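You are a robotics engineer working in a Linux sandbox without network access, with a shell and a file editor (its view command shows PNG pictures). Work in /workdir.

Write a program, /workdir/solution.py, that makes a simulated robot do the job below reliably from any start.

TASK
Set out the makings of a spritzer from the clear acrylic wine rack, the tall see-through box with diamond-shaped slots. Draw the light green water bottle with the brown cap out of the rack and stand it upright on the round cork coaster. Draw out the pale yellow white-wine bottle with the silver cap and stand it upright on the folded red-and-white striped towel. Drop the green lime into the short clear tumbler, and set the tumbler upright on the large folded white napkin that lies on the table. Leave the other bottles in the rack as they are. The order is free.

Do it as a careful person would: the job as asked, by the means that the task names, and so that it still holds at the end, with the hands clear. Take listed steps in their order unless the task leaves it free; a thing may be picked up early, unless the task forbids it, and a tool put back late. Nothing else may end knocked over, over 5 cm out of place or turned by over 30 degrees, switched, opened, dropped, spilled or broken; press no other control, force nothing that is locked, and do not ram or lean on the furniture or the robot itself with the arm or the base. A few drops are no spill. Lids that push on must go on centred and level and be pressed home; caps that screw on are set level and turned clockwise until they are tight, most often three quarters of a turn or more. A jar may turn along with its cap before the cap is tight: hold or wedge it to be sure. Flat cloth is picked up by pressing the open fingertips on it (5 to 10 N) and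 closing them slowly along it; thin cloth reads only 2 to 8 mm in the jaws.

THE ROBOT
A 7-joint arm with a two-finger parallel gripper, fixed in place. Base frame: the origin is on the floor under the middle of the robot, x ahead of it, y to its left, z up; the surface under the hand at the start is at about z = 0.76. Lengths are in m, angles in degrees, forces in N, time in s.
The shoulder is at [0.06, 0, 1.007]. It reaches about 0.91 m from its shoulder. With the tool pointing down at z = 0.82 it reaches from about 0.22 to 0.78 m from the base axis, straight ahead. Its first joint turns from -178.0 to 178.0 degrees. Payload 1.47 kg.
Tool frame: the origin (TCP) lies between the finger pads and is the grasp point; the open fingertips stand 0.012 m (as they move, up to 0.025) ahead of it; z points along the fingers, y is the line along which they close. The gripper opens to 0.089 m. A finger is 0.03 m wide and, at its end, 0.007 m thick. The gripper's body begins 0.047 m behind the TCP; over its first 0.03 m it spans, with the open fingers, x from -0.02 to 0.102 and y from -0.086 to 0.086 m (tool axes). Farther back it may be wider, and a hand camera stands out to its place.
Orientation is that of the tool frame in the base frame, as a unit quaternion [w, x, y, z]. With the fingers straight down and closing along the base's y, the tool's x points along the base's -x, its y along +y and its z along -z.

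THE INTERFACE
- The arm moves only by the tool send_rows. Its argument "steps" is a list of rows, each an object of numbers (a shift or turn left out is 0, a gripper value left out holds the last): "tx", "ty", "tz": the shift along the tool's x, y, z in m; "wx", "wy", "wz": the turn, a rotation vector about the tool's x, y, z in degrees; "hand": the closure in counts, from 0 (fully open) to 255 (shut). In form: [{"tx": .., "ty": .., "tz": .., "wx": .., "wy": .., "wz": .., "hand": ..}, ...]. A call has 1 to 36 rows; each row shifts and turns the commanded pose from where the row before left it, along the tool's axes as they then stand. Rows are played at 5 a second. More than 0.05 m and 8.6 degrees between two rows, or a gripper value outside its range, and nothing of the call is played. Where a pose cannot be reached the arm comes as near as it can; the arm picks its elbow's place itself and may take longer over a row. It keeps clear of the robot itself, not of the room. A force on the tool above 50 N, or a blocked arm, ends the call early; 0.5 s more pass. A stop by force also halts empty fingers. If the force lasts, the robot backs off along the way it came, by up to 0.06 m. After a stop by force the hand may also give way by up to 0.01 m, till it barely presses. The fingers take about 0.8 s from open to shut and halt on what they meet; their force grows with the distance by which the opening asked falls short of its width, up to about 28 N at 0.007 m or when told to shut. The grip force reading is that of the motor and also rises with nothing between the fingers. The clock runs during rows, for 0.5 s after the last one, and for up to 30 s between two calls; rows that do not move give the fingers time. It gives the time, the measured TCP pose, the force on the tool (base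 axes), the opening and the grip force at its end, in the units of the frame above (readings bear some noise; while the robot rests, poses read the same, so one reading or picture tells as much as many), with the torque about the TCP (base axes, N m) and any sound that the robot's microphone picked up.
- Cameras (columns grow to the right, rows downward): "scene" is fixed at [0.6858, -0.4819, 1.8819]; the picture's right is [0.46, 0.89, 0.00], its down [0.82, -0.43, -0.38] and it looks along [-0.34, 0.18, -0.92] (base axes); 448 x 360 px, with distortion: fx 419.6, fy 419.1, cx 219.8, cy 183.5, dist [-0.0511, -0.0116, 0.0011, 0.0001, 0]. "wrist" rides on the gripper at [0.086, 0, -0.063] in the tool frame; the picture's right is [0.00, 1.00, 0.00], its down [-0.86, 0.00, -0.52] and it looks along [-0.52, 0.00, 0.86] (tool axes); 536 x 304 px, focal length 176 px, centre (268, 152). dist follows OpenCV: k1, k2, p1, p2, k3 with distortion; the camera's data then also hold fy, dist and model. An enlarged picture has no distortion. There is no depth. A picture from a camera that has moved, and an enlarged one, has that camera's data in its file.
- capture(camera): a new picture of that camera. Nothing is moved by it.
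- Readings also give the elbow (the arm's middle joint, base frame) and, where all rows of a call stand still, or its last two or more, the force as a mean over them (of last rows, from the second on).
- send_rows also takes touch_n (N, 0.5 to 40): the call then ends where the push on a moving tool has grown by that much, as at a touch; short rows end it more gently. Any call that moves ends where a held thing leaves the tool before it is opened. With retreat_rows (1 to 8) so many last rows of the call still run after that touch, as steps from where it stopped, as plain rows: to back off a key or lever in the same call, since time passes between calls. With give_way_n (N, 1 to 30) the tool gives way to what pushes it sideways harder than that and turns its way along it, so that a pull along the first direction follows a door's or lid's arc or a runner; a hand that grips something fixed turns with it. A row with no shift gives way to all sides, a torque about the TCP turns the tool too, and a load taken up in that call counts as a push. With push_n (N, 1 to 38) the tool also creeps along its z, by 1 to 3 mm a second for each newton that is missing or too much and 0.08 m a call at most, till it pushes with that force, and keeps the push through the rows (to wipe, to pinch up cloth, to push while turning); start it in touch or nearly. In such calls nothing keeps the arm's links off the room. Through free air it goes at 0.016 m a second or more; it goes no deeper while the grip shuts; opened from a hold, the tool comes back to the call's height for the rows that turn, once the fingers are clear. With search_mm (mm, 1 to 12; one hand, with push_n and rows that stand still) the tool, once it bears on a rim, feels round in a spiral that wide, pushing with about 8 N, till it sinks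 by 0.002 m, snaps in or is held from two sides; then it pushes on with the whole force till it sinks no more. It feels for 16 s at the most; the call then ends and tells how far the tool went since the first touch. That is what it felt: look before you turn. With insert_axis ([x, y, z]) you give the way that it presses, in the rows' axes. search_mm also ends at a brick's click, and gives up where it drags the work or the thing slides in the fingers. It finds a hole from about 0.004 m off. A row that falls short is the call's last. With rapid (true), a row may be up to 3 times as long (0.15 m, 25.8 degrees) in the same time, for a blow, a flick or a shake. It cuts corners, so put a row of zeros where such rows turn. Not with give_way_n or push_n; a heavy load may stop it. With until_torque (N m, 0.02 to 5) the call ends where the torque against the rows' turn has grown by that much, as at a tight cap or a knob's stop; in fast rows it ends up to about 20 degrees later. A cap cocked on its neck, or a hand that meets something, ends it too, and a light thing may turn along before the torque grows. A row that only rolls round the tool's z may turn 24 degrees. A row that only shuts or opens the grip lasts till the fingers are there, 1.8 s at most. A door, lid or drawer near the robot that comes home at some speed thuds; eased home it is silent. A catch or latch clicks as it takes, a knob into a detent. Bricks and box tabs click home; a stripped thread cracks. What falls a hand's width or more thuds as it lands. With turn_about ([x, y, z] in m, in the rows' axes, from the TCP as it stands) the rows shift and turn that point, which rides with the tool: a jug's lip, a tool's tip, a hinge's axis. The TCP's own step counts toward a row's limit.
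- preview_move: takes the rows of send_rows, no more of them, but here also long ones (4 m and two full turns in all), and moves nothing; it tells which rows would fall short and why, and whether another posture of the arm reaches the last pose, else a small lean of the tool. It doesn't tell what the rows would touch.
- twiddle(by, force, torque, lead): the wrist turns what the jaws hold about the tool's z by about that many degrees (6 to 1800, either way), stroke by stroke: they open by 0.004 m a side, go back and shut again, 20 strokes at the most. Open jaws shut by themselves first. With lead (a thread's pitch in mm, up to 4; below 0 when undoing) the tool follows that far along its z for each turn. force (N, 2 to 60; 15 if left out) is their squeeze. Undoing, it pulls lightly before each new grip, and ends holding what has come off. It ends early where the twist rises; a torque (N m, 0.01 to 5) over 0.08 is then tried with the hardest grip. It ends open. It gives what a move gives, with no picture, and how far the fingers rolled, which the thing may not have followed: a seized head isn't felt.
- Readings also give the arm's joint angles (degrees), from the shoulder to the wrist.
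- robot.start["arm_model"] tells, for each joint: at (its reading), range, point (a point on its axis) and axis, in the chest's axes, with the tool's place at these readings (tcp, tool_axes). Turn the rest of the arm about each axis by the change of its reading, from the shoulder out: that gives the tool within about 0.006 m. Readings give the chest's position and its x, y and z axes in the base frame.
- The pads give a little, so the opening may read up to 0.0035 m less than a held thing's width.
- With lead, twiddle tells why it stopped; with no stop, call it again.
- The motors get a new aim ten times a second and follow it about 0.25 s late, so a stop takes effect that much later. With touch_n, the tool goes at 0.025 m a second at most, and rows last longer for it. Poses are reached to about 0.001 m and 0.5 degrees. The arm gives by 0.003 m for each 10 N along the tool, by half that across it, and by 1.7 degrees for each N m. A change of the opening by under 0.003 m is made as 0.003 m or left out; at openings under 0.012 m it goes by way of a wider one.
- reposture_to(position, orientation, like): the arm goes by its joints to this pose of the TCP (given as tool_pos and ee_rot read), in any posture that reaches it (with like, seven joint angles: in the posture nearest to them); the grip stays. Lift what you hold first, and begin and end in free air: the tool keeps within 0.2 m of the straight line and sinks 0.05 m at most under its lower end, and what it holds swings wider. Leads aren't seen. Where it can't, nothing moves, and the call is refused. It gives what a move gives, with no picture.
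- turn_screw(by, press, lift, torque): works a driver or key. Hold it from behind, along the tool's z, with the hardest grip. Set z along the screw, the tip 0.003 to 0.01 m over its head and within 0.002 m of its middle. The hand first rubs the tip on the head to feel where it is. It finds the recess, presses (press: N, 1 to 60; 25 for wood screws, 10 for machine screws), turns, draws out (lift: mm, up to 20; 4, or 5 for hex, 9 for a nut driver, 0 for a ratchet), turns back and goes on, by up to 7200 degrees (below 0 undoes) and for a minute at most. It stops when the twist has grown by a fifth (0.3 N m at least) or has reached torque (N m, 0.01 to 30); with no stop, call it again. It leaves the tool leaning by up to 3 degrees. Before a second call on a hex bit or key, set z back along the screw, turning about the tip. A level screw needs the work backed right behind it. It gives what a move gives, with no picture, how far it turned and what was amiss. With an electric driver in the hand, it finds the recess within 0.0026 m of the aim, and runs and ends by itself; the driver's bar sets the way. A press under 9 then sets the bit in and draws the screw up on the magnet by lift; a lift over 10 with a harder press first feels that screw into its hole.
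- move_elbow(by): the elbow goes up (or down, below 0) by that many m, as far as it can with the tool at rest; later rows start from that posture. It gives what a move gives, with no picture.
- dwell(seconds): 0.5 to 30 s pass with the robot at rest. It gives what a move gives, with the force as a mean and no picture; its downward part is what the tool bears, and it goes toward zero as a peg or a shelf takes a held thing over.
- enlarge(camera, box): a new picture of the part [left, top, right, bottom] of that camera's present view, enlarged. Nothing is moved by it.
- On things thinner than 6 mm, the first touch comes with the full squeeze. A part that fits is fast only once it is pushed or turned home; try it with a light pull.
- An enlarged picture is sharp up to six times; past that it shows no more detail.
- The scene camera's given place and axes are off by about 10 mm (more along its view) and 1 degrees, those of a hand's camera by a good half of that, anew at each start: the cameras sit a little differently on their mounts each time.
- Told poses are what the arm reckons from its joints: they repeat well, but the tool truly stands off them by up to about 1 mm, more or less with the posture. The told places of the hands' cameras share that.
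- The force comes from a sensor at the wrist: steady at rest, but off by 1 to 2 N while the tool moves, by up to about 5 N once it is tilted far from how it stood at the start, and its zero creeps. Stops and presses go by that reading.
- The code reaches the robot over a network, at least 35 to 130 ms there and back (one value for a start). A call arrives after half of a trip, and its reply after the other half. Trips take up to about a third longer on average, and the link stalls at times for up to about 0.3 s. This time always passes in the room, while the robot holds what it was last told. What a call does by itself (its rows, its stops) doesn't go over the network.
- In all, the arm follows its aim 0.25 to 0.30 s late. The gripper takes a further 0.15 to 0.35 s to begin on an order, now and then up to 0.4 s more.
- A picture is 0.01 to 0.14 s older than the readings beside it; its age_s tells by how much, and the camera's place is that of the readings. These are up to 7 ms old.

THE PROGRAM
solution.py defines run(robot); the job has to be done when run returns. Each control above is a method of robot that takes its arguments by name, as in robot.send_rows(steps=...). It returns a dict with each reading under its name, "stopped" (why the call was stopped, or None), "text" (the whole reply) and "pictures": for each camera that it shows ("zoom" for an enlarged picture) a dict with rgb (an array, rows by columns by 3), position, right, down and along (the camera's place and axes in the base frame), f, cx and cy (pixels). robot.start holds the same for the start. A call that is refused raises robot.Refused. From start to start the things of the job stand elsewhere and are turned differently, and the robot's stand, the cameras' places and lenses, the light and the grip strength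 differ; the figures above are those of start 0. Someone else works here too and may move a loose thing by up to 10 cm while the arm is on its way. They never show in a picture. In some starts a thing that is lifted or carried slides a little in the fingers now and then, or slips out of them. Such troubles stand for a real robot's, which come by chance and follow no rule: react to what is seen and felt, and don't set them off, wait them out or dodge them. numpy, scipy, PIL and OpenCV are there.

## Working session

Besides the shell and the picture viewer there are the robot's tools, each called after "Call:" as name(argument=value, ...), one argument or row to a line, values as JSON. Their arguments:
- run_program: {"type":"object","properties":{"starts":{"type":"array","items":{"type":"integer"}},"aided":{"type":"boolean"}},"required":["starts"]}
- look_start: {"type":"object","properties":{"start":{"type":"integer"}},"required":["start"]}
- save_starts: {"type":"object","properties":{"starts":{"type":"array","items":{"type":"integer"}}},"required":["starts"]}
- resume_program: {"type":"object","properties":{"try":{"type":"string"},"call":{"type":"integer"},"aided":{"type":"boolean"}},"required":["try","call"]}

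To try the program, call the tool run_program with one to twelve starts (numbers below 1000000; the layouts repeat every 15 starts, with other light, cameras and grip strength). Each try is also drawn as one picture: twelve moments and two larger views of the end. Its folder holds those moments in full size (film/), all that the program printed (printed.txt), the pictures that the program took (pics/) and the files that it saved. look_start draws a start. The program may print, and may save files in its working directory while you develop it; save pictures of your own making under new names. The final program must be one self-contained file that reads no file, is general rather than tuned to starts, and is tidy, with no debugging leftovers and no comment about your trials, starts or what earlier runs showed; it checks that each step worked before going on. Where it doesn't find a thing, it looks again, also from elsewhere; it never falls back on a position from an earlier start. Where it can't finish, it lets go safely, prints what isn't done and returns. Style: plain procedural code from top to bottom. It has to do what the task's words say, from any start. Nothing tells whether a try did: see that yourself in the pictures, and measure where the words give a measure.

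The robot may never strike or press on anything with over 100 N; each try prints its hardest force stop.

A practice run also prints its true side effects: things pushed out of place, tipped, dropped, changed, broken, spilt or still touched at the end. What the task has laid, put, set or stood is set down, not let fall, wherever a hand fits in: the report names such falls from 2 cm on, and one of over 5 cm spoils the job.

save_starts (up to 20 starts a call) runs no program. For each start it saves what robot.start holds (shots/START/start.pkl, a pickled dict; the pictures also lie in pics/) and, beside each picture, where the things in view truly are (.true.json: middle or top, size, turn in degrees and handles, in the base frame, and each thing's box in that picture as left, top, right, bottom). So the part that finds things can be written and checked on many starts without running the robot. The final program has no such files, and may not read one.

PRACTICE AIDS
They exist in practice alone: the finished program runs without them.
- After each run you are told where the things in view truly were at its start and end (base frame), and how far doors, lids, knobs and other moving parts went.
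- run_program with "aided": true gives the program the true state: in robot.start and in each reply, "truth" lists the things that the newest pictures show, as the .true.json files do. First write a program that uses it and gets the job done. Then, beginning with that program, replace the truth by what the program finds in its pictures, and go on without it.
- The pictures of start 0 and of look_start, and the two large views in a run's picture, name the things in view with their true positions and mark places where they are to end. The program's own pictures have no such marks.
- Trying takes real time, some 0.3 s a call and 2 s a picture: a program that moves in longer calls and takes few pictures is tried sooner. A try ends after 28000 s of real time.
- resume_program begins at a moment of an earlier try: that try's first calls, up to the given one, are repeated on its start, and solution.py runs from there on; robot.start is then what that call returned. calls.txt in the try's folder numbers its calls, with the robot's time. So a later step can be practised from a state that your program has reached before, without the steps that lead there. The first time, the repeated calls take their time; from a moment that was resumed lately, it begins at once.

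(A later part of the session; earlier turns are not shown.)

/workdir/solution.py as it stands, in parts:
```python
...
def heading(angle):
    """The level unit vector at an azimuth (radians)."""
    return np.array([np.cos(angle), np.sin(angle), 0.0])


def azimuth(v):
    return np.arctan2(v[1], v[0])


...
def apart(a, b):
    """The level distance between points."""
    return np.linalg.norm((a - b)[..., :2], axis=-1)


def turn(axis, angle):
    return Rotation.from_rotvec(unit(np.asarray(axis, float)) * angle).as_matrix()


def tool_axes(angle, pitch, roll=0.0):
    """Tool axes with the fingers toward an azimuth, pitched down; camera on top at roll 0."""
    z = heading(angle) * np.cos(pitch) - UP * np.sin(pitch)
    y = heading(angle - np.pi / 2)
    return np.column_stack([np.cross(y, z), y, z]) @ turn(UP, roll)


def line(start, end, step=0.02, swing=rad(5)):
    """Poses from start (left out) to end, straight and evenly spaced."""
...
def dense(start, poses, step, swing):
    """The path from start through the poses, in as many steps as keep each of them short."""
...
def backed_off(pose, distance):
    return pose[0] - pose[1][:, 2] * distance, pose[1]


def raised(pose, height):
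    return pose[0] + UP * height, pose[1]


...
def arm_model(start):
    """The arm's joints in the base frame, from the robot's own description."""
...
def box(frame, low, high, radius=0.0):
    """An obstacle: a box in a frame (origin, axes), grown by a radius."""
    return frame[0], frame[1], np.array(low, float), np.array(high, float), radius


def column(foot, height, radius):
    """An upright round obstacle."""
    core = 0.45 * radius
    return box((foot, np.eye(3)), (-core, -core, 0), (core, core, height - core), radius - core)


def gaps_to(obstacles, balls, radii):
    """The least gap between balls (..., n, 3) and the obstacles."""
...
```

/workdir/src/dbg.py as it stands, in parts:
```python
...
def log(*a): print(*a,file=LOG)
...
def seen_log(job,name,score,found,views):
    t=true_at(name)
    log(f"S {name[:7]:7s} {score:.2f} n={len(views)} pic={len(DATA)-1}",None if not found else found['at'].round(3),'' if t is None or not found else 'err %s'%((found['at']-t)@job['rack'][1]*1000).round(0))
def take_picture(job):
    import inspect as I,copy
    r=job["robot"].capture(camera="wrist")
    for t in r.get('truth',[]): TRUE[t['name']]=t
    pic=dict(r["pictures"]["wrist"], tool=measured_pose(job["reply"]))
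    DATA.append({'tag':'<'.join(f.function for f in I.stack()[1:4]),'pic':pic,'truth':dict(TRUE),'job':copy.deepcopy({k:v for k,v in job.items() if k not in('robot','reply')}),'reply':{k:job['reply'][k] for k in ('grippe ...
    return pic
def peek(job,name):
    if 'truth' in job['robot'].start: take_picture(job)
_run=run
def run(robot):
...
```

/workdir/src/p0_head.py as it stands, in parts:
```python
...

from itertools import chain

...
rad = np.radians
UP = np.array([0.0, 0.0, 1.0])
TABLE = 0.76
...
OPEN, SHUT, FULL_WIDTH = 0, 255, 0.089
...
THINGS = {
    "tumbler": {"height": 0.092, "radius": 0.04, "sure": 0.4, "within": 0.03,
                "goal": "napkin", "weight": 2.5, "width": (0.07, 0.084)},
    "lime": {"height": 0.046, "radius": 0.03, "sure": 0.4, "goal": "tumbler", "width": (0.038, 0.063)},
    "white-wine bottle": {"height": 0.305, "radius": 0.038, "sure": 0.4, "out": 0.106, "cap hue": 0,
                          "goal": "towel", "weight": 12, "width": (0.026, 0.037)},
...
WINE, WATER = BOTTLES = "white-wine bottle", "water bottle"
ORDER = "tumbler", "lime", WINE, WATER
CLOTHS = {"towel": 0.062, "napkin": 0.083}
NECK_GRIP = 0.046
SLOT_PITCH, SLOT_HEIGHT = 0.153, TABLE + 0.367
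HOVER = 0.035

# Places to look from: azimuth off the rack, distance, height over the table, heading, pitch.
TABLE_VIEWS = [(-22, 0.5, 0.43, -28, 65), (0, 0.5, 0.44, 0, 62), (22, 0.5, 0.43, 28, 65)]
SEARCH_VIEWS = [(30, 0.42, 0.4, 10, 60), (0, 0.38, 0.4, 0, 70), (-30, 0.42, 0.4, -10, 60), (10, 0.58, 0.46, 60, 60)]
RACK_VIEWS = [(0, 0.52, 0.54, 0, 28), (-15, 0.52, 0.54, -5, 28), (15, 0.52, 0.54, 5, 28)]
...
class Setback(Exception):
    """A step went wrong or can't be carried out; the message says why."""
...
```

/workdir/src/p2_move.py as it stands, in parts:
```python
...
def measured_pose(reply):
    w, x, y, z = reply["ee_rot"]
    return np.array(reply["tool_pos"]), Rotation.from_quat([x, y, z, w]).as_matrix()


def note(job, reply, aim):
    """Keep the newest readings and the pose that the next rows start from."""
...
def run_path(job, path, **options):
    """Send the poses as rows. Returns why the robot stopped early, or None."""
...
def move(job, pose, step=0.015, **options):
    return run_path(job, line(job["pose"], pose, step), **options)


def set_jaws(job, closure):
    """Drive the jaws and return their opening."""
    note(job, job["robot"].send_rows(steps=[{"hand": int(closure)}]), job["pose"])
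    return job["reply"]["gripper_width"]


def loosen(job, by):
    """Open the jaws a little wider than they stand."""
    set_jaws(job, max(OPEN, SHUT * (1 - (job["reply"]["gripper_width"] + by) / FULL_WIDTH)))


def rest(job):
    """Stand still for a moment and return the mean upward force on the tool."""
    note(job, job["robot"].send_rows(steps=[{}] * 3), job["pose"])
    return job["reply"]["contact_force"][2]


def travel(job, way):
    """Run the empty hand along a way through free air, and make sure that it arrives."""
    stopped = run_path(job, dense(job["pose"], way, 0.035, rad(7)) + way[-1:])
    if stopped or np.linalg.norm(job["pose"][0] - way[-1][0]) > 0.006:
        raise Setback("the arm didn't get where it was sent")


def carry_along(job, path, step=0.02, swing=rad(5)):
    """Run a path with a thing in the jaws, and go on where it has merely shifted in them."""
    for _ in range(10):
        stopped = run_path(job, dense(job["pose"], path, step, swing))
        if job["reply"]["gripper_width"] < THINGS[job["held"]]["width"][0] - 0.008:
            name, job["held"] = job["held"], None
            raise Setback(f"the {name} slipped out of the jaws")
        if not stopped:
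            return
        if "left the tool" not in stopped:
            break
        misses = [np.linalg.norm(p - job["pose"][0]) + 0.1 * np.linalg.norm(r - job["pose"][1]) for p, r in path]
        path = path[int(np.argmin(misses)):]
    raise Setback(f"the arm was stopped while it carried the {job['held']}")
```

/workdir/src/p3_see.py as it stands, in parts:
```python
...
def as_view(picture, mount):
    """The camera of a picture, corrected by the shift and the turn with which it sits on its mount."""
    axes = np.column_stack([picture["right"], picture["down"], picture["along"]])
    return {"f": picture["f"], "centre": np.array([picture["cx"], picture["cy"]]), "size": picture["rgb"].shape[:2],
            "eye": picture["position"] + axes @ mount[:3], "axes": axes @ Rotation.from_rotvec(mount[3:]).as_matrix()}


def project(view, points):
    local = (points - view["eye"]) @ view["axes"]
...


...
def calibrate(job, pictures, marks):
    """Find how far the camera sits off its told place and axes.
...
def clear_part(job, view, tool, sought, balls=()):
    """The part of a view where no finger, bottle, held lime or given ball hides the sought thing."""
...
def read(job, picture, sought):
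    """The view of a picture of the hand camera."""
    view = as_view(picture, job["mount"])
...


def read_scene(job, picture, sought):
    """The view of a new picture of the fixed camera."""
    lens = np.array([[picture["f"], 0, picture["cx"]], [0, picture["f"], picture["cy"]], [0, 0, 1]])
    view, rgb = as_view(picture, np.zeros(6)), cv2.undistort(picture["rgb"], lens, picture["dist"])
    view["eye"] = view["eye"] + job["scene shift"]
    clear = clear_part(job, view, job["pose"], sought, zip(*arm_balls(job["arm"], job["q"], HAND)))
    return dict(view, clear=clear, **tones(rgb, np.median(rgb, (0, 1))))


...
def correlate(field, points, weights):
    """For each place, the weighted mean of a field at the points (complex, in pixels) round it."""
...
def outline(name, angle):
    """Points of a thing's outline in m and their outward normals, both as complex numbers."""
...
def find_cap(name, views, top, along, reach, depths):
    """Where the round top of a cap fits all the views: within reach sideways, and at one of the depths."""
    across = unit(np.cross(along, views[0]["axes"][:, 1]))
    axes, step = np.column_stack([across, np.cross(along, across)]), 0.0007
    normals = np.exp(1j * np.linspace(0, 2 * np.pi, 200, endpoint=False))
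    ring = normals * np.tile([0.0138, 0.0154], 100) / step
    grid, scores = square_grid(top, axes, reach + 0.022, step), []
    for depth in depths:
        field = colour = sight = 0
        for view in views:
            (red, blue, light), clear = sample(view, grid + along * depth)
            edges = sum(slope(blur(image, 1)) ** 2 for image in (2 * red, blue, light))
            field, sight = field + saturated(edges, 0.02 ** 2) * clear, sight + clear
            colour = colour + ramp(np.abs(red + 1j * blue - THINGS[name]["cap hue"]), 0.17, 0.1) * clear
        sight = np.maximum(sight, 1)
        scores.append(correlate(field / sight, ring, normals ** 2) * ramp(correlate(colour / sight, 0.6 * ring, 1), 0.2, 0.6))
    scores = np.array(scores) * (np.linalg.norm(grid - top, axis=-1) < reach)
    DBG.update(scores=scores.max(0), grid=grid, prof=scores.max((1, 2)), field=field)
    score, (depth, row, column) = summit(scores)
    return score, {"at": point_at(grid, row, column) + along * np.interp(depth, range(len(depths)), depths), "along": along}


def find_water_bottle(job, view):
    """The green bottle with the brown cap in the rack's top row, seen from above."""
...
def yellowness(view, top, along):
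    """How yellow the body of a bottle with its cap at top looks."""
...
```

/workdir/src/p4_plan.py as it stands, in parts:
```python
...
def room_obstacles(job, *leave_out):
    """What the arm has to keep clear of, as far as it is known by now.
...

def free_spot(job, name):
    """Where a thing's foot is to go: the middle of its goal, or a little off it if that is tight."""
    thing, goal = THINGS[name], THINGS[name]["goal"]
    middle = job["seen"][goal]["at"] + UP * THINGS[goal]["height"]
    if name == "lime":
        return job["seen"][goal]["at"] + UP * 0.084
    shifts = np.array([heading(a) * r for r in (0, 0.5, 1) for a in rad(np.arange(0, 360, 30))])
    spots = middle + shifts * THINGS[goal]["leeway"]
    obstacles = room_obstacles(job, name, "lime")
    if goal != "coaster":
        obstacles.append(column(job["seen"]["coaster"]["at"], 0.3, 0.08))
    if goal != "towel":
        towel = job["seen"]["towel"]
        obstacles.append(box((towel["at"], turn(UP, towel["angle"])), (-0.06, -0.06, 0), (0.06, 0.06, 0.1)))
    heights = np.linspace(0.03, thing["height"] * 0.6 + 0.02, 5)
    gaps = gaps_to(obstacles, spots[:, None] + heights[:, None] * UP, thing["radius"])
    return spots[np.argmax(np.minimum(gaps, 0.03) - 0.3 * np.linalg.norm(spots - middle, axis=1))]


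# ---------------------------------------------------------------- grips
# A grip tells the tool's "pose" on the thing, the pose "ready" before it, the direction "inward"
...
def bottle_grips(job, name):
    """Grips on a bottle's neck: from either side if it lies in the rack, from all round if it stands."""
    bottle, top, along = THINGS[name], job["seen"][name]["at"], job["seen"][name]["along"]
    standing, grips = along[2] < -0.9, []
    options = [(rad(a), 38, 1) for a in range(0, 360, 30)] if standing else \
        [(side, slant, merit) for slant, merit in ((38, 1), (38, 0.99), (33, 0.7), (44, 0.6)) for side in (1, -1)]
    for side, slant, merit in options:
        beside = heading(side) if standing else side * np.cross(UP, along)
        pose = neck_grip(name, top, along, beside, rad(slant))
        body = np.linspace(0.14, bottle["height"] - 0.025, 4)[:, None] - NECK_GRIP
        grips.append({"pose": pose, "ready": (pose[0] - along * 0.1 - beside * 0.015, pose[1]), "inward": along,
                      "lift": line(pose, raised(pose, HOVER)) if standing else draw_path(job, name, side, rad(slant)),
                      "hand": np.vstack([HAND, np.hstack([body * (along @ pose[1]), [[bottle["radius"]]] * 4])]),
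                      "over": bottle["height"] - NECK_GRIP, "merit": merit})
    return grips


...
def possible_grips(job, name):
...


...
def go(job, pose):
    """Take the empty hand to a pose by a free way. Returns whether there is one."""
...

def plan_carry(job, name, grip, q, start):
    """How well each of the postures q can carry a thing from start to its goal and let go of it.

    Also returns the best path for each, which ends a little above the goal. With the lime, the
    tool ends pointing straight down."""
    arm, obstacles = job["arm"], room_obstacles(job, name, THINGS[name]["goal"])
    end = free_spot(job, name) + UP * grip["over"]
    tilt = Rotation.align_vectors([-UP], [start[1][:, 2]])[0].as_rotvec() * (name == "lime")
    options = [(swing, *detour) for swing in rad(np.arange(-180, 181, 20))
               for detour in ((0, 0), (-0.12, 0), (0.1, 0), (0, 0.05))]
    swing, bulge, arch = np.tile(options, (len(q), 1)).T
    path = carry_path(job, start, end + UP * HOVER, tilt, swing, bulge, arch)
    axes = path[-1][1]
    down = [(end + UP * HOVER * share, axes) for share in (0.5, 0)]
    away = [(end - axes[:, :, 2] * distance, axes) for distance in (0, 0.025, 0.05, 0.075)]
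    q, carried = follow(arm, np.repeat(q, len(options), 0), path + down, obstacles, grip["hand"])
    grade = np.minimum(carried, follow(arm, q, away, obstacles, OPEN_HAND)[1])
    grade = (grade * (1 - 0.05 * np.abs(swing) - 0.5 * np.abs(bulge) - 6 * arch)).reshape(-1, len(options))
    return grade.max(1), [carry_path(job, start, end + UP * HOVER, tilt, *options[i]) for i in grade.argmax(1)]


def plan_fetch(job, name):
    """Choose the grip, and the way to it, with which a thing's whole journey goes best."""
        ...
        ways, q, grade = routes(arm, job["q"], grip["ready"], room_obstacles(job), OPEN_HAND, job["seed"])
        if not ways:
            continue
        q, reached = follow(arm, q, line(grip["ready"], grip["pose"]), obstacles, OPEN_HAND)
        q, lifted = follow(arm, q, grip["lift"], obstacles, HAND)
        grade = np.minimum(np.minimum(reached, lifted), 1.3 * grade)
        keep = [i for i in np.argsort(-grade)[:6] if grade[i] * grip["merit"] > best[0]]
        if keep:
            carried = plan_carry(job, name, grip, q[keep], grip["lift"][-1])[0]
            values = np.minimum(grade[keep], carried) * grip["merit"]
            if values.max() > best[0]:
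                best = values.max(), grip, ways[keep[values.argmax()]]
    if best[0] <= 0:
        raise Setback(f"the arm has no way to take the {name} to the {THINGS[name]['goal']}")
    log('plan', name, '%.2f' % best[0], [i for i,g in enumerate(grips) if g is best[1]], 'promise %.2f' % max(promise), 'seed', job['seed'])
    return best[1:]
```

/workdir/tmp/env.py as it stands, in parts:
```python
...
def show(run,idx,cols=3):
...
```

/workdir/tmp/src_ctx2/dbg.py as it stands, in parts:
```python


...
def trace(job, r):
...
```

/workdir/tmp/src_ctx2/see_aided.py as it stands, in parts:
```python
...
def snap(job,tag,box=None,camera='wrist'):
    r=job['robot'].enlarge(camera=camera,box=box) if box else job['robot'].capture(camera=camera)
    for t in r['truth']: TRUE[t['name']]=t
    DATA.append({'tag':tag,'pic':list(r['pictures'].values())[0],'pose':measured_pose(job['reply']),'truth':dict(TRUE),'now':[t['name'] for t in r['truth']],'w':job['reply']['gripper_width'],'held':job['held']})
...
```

```bash
cd /workdir; cp -r src tmp/src_ctx4a; cat > src/p4_look.py <<'E'


# ---------------------------------------------------------------- looking
# job["seen"] tells for each thing where it is "at": the middle of its foot, with its "angle", or for
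# a bottle the top of its cap, with the direction "along" which its foot lies.

def take_picture(job, camera="wrist"):
    picture = job["robot"].capture(camera=camera)["pictures"][camera]
    return dict(picture, tool=measured_pose(job["reply"]))


def pictures_from(job, poses):
    """Visit each of the poses that the arm can get to, and take a picture there."""
    for pose in poses:
        if go(job, pose):
            yield take_picture(job)


def vantages(job, places):
    """Tool poses from (azimuth off the rack, distance, height over the table, heading, pitch)."""
    ahead = azimuth(job["arm"]["ahead"])
    return [(heading(ahead + rad(off)) * distance + UP * (TABLE + height), tool_axes(ahead + rad(facing), rad(pitch)))
            for off, distance, height, facing, pitch in places]


def racked(job, name):
    return name in BOTTLES and name in job["seen"] and job["seen"][name]["along"][2] > -0.5


def in_place(job, name):
    """Whether a thing was last seen upright on or in its goal."""
    seen, goal = job["seen"], THINGS[name]["goal"]
    if name not in seen or goal not in seen or racked(job, name):
        return False
    return apart(seen[name]["at"], seen[goal]["at"]) < THINGS[goal]["within"]


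def ground(job, point):
    """The point at the level of what lies on the table there."""
    for name in MATS:
        if name in job["seen"] and apart(point, job["seen"][name]["at"]) < THINGS[name]["radius"]:
            return np.r_[point[:2], TABLE + THINGS[name]["height"]]
    return np.r_[point[:2], TABLE]


def find(job, name, views, reach):
    """The score and the place of a thing's best fit within reach of where it was last seen."""
    last = job["seen"].get(name)
    if racked(job, name):
        depths = np.arange(-0.05, 0.031, 0.002) if len(views) > 1 else [0.0]
        return find_cap(name, views, last["at"], last["along"], min(reach, 0.03), depths)
    if name in BOTTLES:
        depths = np.arange(-0.012, 0.013, 0.004) if reach > NEARBY else [0.0]
        return find_cap(name, views, last["at"], -UP, min(reach, ASTRAY), depths)
    centre = last["at"] if last else job["rack"][0] - job["rack"][1][:, 0] * 0.3
    if name in MATS or not last:
        centre = np.r_[centre[:2], TABLE]
    else:
        centre = ground(job, centre) + UP * 0.012 * (name == "lime" and in_place(job, name))
    return (find_lime if name == "lime" else find_outline)(job, name, views, centre, reach)


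def sighting(job, name, views, reach):
    """By how much a thing shows more clearly than it has to, and where. A new place needs more proof."""
    fits = []
    for within, doubt in [(reach, 0.15)] + [(NEARBY, 0)] * (name in job["seen"]):
        score, found = find(job, name, views, within)
        fits.append((score - THINGS[name]["sure"] - doubt, found))
    return max(fits, key=lambda fit: fit[0])


def locate(job, name, pictures, reach=ASTRAY):
    """Note where the pictures show a thing, if they do. For a mat that shows poorly, the fixed camera helps."""
    margin, found = sighting(job, name, [read(job, picture, name) for picture in pictures], reach)
    seen_log(job, name, margin, found, pictures)
    if margin < 0.04 and name in MATS and "scene shift" in job:
        other, place = sighting(job, name, [read_scene(job, take_picture(job, "scene"), name, job["scene shift"])], reach)
        seen_log(job, name, other, place, [])
        if other > margin:
            unmoved = name in job["seen"] and apart(place["at"], job["seen"][name]["at"]) < 0.012
            margin, found = other, job["seen"][name] if unmoved else place
    if margin > 0:
        job["seen"][name] = found
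    return margin > 0


def look_again(job, name):
    return locate(job, name, [take_picture(job)])


def rack_pictures(job):
    """Pairs of pictures of the rack's top row, from the front left and the front right."""
    face, (into, left, _) = job["rack"][0], job["rack"][1].T
    for distance, height, pitch in ((0.29, 0.03, 15), (0.26, 0.07, 25), (0.33, 0.02, 25)):
        pair = list(pictures_from(job, [(face - into * distance + left * 0.12 * side + UP * height,
                                         tool_axes(azimuth(into) - rad(15) * side, rad(pitch))) for side in (1, -1)]))
        if len(pair) == 2:
            yield pair


def table_pictures(job, name):
    """Time and again the last few pictures of a tour: round a thing's last place, then over the table."""
    poses, pictures = vantages(job, TABLE_VIEWS + SEARCH_VIEWS), []
    if name in job["seen"]:
        place = job["seen"][name]["at"]
        poses[:0] = [backed_off((place, tool_axes(azimuth(place) + rad(swing), rad(45))), distance)
                     for swing, distance in ((20, 0.2), (-20, 0.2), (0, 0.3))]
    for picture in pictures_from(job, poses):
        pictures = pictures[-2:] + [picture]
        yield pictures


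def search(job, name):
    """Look for a thing from one place after another, and forget its old place if it doesn't show."""
    if name in job["seen"] or name not in BOTTLES:
        for pictures in rack_pictures(job) if racked(job, name) else table_pictures(job, name):
            if locate(job, name, pictures, ANYWHERE):
                return True
    job["seen"].pop(name, None)
    return False


def in_sight(job, pose, name):
    """The share of a thing's outline that the camera would see with the tool at a pose."""
    (position, axes), told = pose, job["robot"].start["pictures"]["wrist"]
    origin, turned = measured_pose(job["robot"].start)
    moved = {key: axes @ turned.T @ told[key] for key in ("right", "down", "along")}
    view = as_view(dict(told, position=position + axes @ turned.T @ (told["position"] - origin), **moved), job["mount"])
    rim = outline(name, job["seen"][name]["angle"])[0][None]
    points = job["seen"][name]["at"] + np.dstack([rim.real, rim.imag, np.full(rim.shape, THINGS[name]["height"])])
    return cv2.remap(clear_part(job, view, pose, name), np.float32(project(view, points)), None, cv2.INTER_LINEAR).mean()


def set_rack(job, caps, into):
    """Note the two bottles' caps and the rack's frame."""
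    job["seen"].update({name: {"at": caps[name], "along": into} for name in BOTTLES})
    face = np.mean([caps[name] + into * THINGS[name]["out"] for name in BOTTLES], 0)
    job["rack"] = face, np.column_stack([into, np.cross(UP, into), UP])


def find_rack(job, pictures):
    """Find the water bottle from above, and the wine bottle in the slot beside it."""
    for picture in pictures:
        view = read(job, picture, WATER)
        score, water = find_water_bottle(job, view)
        into = water["along"]
        beside = [water["at"] + into * (THINGS[WATER]["out"] - THINGS[WINE]["out"]) + np.cross(UP, into) * offset
                  for offset in (SLOT_PITCH, -SLOT_PITCH)]
        yellow = [yellowness(view, top, into) for top in beside]
        log('rack', score, yellow, water)
        if score > 0.45 and max(yellow) > 0.25:
            return set_rack(job, {WATER: water["at"], WINE: beside[np.argmax(yellow)]}, into)
    raise Setback("the two bottles don't show in the rack")


def measure_rack(job):
    """Measure both caps; the line between them gives the rack's turn."""
    into, left, _ = job["rack"][1].T
    for pair in rack_pictures(job):
        if all(locate(job, name, pair) for name in BOTTLES):
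            caps = {name: job["seen"][name]["at"] for name in BOTTLES}
            across = caps[WINE] - caps[WATER] + into * (THINGS[WINE]["out"] - THINGS[WATER]["out"])
            if abs(np.linalg.norm(across) - SLOT_PITCH) < 0.006:
                return set_rack(job, caps, heading(azimuth(np.cross(across * (across @ left), UP))))
    raise Setback("the bottles' caps can't be measured")


def align_scene(job):
    """Find how far the fixed camera is off, from the mats that both cameras show."""
    view = read_scene(job, take_picture(job, "scene"), None, 0)
    fits = {name: find(job, name, [view], 0.07) for name in MATS if name in job["seen"]}
    shifts = [job["seen"][name]["at"] - found["at"] for name, (score, found) in fits.items() if score > 0.65]
    log('scene', [round(f[0],2) for f in fits.values()], np.array(shifts).round(3).tolist())
    if shifts:
        job["scene shift"] = np.mean(shifts, 0)


def survey(job):
    """Calibrate the cameras and find the rack, its two bottles and the things on the table."""
    pictures = list(pictures_from(job, vantages(job, TABLE_VIEWS + RACK_VIEWS[:1])))
    if len(pictures) < 2:
        raise Setback("the arm can't get a view of the table")
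    of_table = pictures[:-1]
    job["table colour"] = np.median([picture["rgb"][60:180] for picture in of_table], axis=(0, 1, 2))
    calibrate(job, pictures, [])
    find_rack(job, chain(pictures[-1:], pictures_from(job, vantages(job, RACK_VIEWS[1:]))))
    calibrate(job, pictures, [name for name in ("coaster", "napkin") if locate(job, name, of_table, ANYWHERE)])
    missing = [name for name in (*MATS, "tumbler", "lime") if not locate(job, name, of_table, ANYWHERE)]
    align_scene(job)
    for name in missing:
        if not locate(job, name, of_table, ANYWHERE):
            search(job, name)
    measure_rack(job)


def inspect(job):
    """Look over the table once more. A mat that a thing stands on may be too well hidden to show."""
    pictures = list(pictures_from(job, vantages(job, TABLE_VIEWS)))
    for name in (*ORDER, *MATS):
        if name in job["seen"] and not racked(job, name):
            if not (pictures and locate(job, name, pictures)) and name not in MATS:
                search(job, name)
E
python - <<'E'
p='src/p0_head.py';s=open(p).read()
s=s.replace('CLOTHS = ','MATS = "towel", "napkin", "coaster"\nCLOTHS = ').replace('HOVER = 0.035\n','HOVER = 0.035\nNEARBY, ASTRAY, ANYWHERE = 0.02, 0.13, 0.7\n')
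open(p,'w').write(s)
p='src/p3_see.py';s=open(p).read()
s=s.replace('def read_scene(job, picture, sought):','def read_scene(job, picture, sought, shift):').replace('view["eye"] + job["scene shift"]','view["eye"] + shift')
s=s.replace('''        sight = np.maximum(sight, 1)
        scores.append(correlate(field / sight''','''        sight = np.maximum(sight, min(2, len(depths)))
        scores.append(correlate(field / sight''')
s=s.replace('''"""Where the round top of a cap fits all the views: within reach sideways, and at one of the depths."""''','''"""Where the round top of a cap fits the views, within reach sideways. A choice of depths takes two views."""''')
open(p,'w').write(s)

p='src/p4_plan.py';s=open(p).read()
a=s.index('def free_spot(');b=s.index('# ---------------------------------------------------------------- grips')
s=s[:a]+'''def goal_spot(job, name):
    """Where a thing's foot is to go: the middle of its goal, or a little off it if that is tight."""
    thing, goal, seen = THINGS[name], THINGS[name]["goal"], job["seen"]
    if name == "lime":
        return seen[goal]["at"] + UP * 0.084
    middle = seen[goal]["at"] + UP * THINGS[goal]["height"]
    shifts = np.array([heading(a) * r for r in (0, 0.5, 1) for a in rad(np.arange(0, 360, 30))])
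    spots = middle + shifts * THINGS[goal]["leeway"]
    obstacles = room_obstacles(job, name, "lime")
    if goal != "coaster" and "coaster" in seen:
        obstacles.append(column(seen["coaster"]["at"], 0.3, 0.08))
    if goal != "towel" and "towel" in seen:
        frame = seen["towel"]["at"], turn(UP, seen["towel"]["angle"])
        obstacles.append(box(frame, (-0.06, -0.06, 0), (0.06, 0.06, 0.1)))
    heights = np.linspace(0.03, thing["height"] * 0.6 + 0.02, 5)
    gaps = gaps_to(obstacles, spots[:, None] + heights[:, None] * UP, thing["radius"])
    return spots[np.argmax(np.minimum(gaps, 0.03) - 0.3 * np.linalg.norm(spots - middle, axis=1))]


def bare_spots(job):
    """Free places on the bare table for the held thing, the nearest first."""
    face, (into, left, _) = job["rack"][0], job["rack"][1].T
    spots = [np.r_[(face - into * out + left * aside)[:2], TABLE]
             for out in (0.2, 0.27, 0.34, 0.4) for aside in np.arange(-0.2, 0.31, 0.07)]
    others = [(seen["at"], THINGS[name]["radius"]) for name, seen in job["seen"].items() if name != job["held"]]
    spots = [spot for spot in spots if all(apart(spot, place) > radius + 0.08 for place, radius in others)]
    return sorted(spots, key=lambda spot: apart(spot, job["pose"][0]))


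'''+s[b:]
s=s.replace('''def plan_carry(job, name, grip, q, start):
    """How well each of the postures q can carry a thing from start to its goal and let go of it.

    Also returns the best path for each, which ends a little above the goal. With the lime, the
    tool ends pointing straight down."""
    arm, obstacles = job["arm"], room_obstacles(job, name, THINGS[name]["goal"])
    end = free_spot(job, name) + UP * grip["over"]
''','''def plan_carry(job, name, grip, q, start, spot):
    """How well each of the postures q can carry a thing from start to a spot and let go of it.

    Also returns the best path for each, which ends a little above the spot. With the lime, the
    tool ends pointing straight down."""
    arm, obstacles = job["arm"], room_obstacles(job, name, THINGS[name]["goal"])
    end = spot + UP * grip["over"]
''').replace('plan_carry(job, name, grip, q[keep], grip["lift"][-1])[0]','plan_carry(job, name, grip, q[keep], grip["lift"][-1], goal_spot(job, name))[0]')
s=s.replace('''    standing, grips = along[2] < -0.9, []
    options = [(rad(a), 38, 1) for a in range(0, 360, 30)] if standing else \\
        [(side, slant, merit) for slant, merit in ((38, 1), (38, 0.99), (33, 0.7), (44, 0.6)) for side in (1, -1)]
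    for side, slant, merit in options:
''','''    standing, grips = not racked(job, name), []
    sides = rad(np.arange(0, 360, 30)) if standing else (1, -1, 1, -1)
    for (slant, merit), side in product(((38, 1), (33, 0.7), (44, 0.6)), sides):
''')
open(p,'w').write(s)
p='src/p0_head.py';s=open(p).read()
s=s.replace('import chain','import chain, product').replace('"goal": "tumbler", "width"','"goal": "tumbler", "weight": 0.5, "width"')
open(p,'w').write(s)

p='src/p2_move.py';s=open(p).read()
a=s.index('def carry_along(')
s=s[:a]+'''def progress(job, path):
    """The index of the pose of a path that the tool is nearest to."""
    position, axes = job["pose"]
    return int(np.argmin([np.linalg.norm(p - position) + 0.1 * np.linalg.norm(r - axes) for p, r in path]))
'''
open(p,'w').write(s)
E
cat > src/p5_steps.py <<'E'


# ---------------------------------------------------------------- handling

def require(job, name):
    if not search(job, name):
        raise Setback(f"the {name} is nowhere to be seen")


def same_grip(job, name, chosen):
    """The chosen grip, for the place where the thing was seen last."""
    return min(possible_grips(job, name), key=lambda grip: np.linalg.norm(grip["pose"][1] - chosen["pose"][1]))


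def stays(job, name, within):
    """Look at a thing again, and tell whether it still is where it was."""
    last = job["seen"][name]["at"]
    return look_again(job, name) and np.linalg.norm(job["seen"][name]["at"] - last) < within


def approach(job, name):
    """Bring the open hand close before a thing, following it if it is moved. Returns the grip."""
    for _ in range(5):
        planned = job["seen"][name]["at"]
        grip, way = plan_fetch(job, name)
        travel(job, way)
        if not look_again(job, name):
            require(job, name)
        elif np.linalg.norm(job["seen"][name]["at"] - planned) < 0.015:
            grip = same_grip(job, name, grip)
            move(job, (grip["pose"][0] - grip["inward"] * 0.075, grip["pose"][1]))
            if stays(job, name, 0.006):
                return same_grip(job, name, grip)
            move(job, grip["ready"])
            look_again(job, name)
    raise Setback(f"the {name} doesn't stay where it is seen")


def withdraw(job, name, grip):
    """Open the jaws, leave a thing the way the hand came, and see where it is now."""
    job["held"] = None
    set_jaws(job, OPEN)
    position, axes = job["pose"]
    move(job, (position - grip["inward"] * 0.1, axes))
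    if racked(job, name) or not look_again(job, name):
        require(job, name)


def released(job):
    """Note that the held thing now stands under the tool."""
    name, foot = job["held"], ground(job, job["pose"][0])
    if name == "tumbler" and in_place(job, "lime"):
        job["seen"]["lime"]["at"] = foot
    job["seen"][name] = {"at": foot + UP * THINGS[name]["height"] * (name in BOTTLES), "along": -UP, "angle": 0.0}
    job["held"] = None


def carry_along(job, path, step=0.02, swing=rad(5)):
    """Run a path with a thing in the jaws, and go on where it has merely shifted in them.

    Returns whether the thing is still held."""
    for _ in range(10):
        stopped = run_path(job, dense(job["pose"], path, step, swing))
        if job["reply"]["gripper_width"] < THINGS[job["held"]]["width"][0] - 0.008:
            return False
        if not stopped:
            return True
        if "left the tool" not in stopped:
            break
        path = path[progress(job, path):]
    raise Setback(f"the arm was stopped while it carried the {job['held']}")


def carry(job, path):
    """Carry the held thing over the table. If it slips out, rise clear of it and see where it is."""
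    name = job["held"]
    if not carry_along(job, path):
        released(job)
        move(job, raised(job["pose"], 0.04))
        withdraw(job, name, {"inward": job["pose"][1][:, 2]})
        raise Setback(f"the {name} slipped out of the jaws")


def pick_up(job, name):
    """Grip a thing and lift it or draw it out. Returns the grip."""
    grip = approach(job, name)
    before = grip["pose"][0] - grip["inward"] * 0.065, grip["pose"][1]
    touched = run_path(job, [before] + line(before, grip["pose"], 0.005), touch_n=4)
    narrowest, widest = THINGS[name]["width"]
    if touched and np.linalg.norm(job["pose"][0] - grip["pose"][0]) > 0.005 \
            or not narrowest < set_jaws(job, SHUT) < widest:
        withdraw(job, name, grip)
        raise Setback(f"the jaws missed the {name}")
    job["held"] = name
    try:
        if carry_along(job, grip["lift"], 0.01, rad(2.5)):
            return grip
    except Setback:
        path = [grip["pose"]] + grip["lift"]
        run_path(job, dense(job["pose"], path[progress(job, path)::-1], 0.01, rad(2.5)))
    withdraw(job, name, grip)
    raise Setback(f"the {name} didn't come along")


def bring(job, name, grip):
    """Carry the held thing to a little above its goal, with a look at the goal as late as it shows."""
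    goal = THINGS[name]["goal"]
    for _ in range(4):
        grades, (path,) = plan_carry(job, name, grip, job["q"][None], job["pose"], goal_spot(job, name))
        if grades[0] <= 0:
            raise Setback(f"the arm has no way to take the {name} to the {goal}")
        sight = np.array([in_sight(job, pose, goal) for pose in path])
        last = np.flatnonzero(sight >= min(0.65, sight.max()))[-1]
        log('carry', grades, last, sight[::3], sight[last])
        carry(job, path[:last + 1])
        planned = job["seen"][goal]["at"]
        if not look_again(job, goal) and sight[last] > 0.6:
            carry(job, [raised(job["pose"], 0.06)])
            if not look_again(job, goal):
                del job["seen"][goal]
                raise Setback(f"the {goal} is gone")
        elif apart(job["seen"][goal]["at"], planned) < 0.012:
            end = goal_spot(job, name) + UP * (grip["over"] + HOVER), path[-1][1]
            return carry(job, path[last + 1:-1] + [end])
    raise Setback(f"the {goal} doesn't stay where it is seen")


def set_down(job, depth):
    """Lower the held thing till it stands, hand its weight over, let go and back off."""
    name = job["held"]
    hanging, lowest = rest(job), raised(job["pose"], -depth)
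    while job["pose"][0][2] > lowest[0][2] + 0.002 and move(job, lowest, 0.003, touch_n=3):
        for _ in range(8):
            pressed = rest(job) - hanging
            if pressed > THINGS[name]["weight"]:
                return let_go(job)
            move(job, raised(job["pose"], -0.0012 - 0.00015 * (THINGS[name]["weight"] - pressed)))
    raise Setback(f"the {name} met nothing to stand on")


def let_go(job):
    """Open and back off. A bottle is first loosened, and followed down if its cap hangs on a pad."""
    standing = job["reply"]["contact_force"][2]
    if job["held"] in BOTTLES:
        loosen(job, 0.008)
        for _ in range(3):
            if job["reply"]["contact_force"][2] < standing - 4:
                move(job, raised(job["pose"], -0.004))
    released(job)
    set_jaws(job, OPEN)
    move(job, backed_off(job["pose"], 0.08))


def drop_lime(job):
    """Lower the lime into the tumbler's mouth till the fingertips are just above the rim, and let it fall."""
    above = job["pose"]
    if move(job, raised(above, -HOVER), 0.004, touch_n=2.5):
        move(job, above)
        raise Setback("the lime met the tumbler's rim")
    loosen(job, 0.016)
    released(job)
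    move(job, raised(above, 0.04))
    set_jaws(job, OPEN)


def put_aside(job, grip):
    """Stand the held thing on a free part of the table, or failing that right where it is."""
    for spot in bare_spots(job)[:8]:
        grades, (path,) = plan_carry(job, job["held"], grip, job["q"][None], job["pose"], spot)
        if grades[0] > 0:
            carry(job, path)
            break
    set_down(job, job["pose"][0][2] - TABLE - grip["over"] + 0.02)


def deliver(job, name):
    """Take a thing to its goal, and see that it is there."""
    goal = THINGS[name]["goal"]
    for thing in (goal, name):
        if thing not in job["seen"]:
            require(job, thing)
    grip = pick_up(job, name)
    try:
        bring(job, name, grip)
        if name == "lime":
            drop_lime(job)
        else:
            set_down(job, HOVER + 0.03)
    finally:
        if job["held"]:
            put_aside(job, grip)
    pictures = [take_picture(job)]
    if not locate(job, name, pictures):
        require(job, name)
    else:
        locate(job, goal, pictures)
    if not in_place(job, name):
        raise Setback(f"the {name} ended beside its place")


def run(robot):
    job = {"robot": robot, "arm": arm_model(robot.start), "seen": {}, "held": None, "seed": 0, "mount": np.zeros(6)}
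    note(job, robot.start, measured_pose(robot.start))
    try:
        survey(job)
        for _ in range(3):
            for name in ORDER:
                for _ in range(3):
                    try:
                        if not in_place(job, name):
                            deliver(job, name)
                    except Setback as trouble:
                        print(f"Setback: {trouble}.")
            inspect(job)
            if all(in_place(job, name) for name in ORDER):
                break
    except Setback as trouble:
        print(f"Given up: {trouble}.")
    for name in ORDER:
        if not in_place(job, name):
            print(f"Not done: the {name} is not at the {THINGS[name]['goal']}.")
E
python - <<'E'
p='/workdir/src/dbg.py';s=open(p).read()
s=s.replace('def take_picture(job):','def take_picture(job,camera="wrist"):').replace('capture(camera="wrist")','capture(camera=camera)').replace('r["pictures"]["wrist"]','r["pictures"][camera]')
s=s.replace('''def peek(job,name):
    if 'truth' in job['robot'].start: take_picture(job)
''','').replace('{score:.2f} n=','{score+THINGS[name]["sure"]:.2f} n='.replace('"',"'"))
open(p,'w').write(s)
E
./dev.sh; python -m pyflakes solution.py 2>/dev/null | head; python -c "import solution"; rm -f log.txt; grep -n "free_spot\|free_hand" solution.py
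```

```text
(no output)
```

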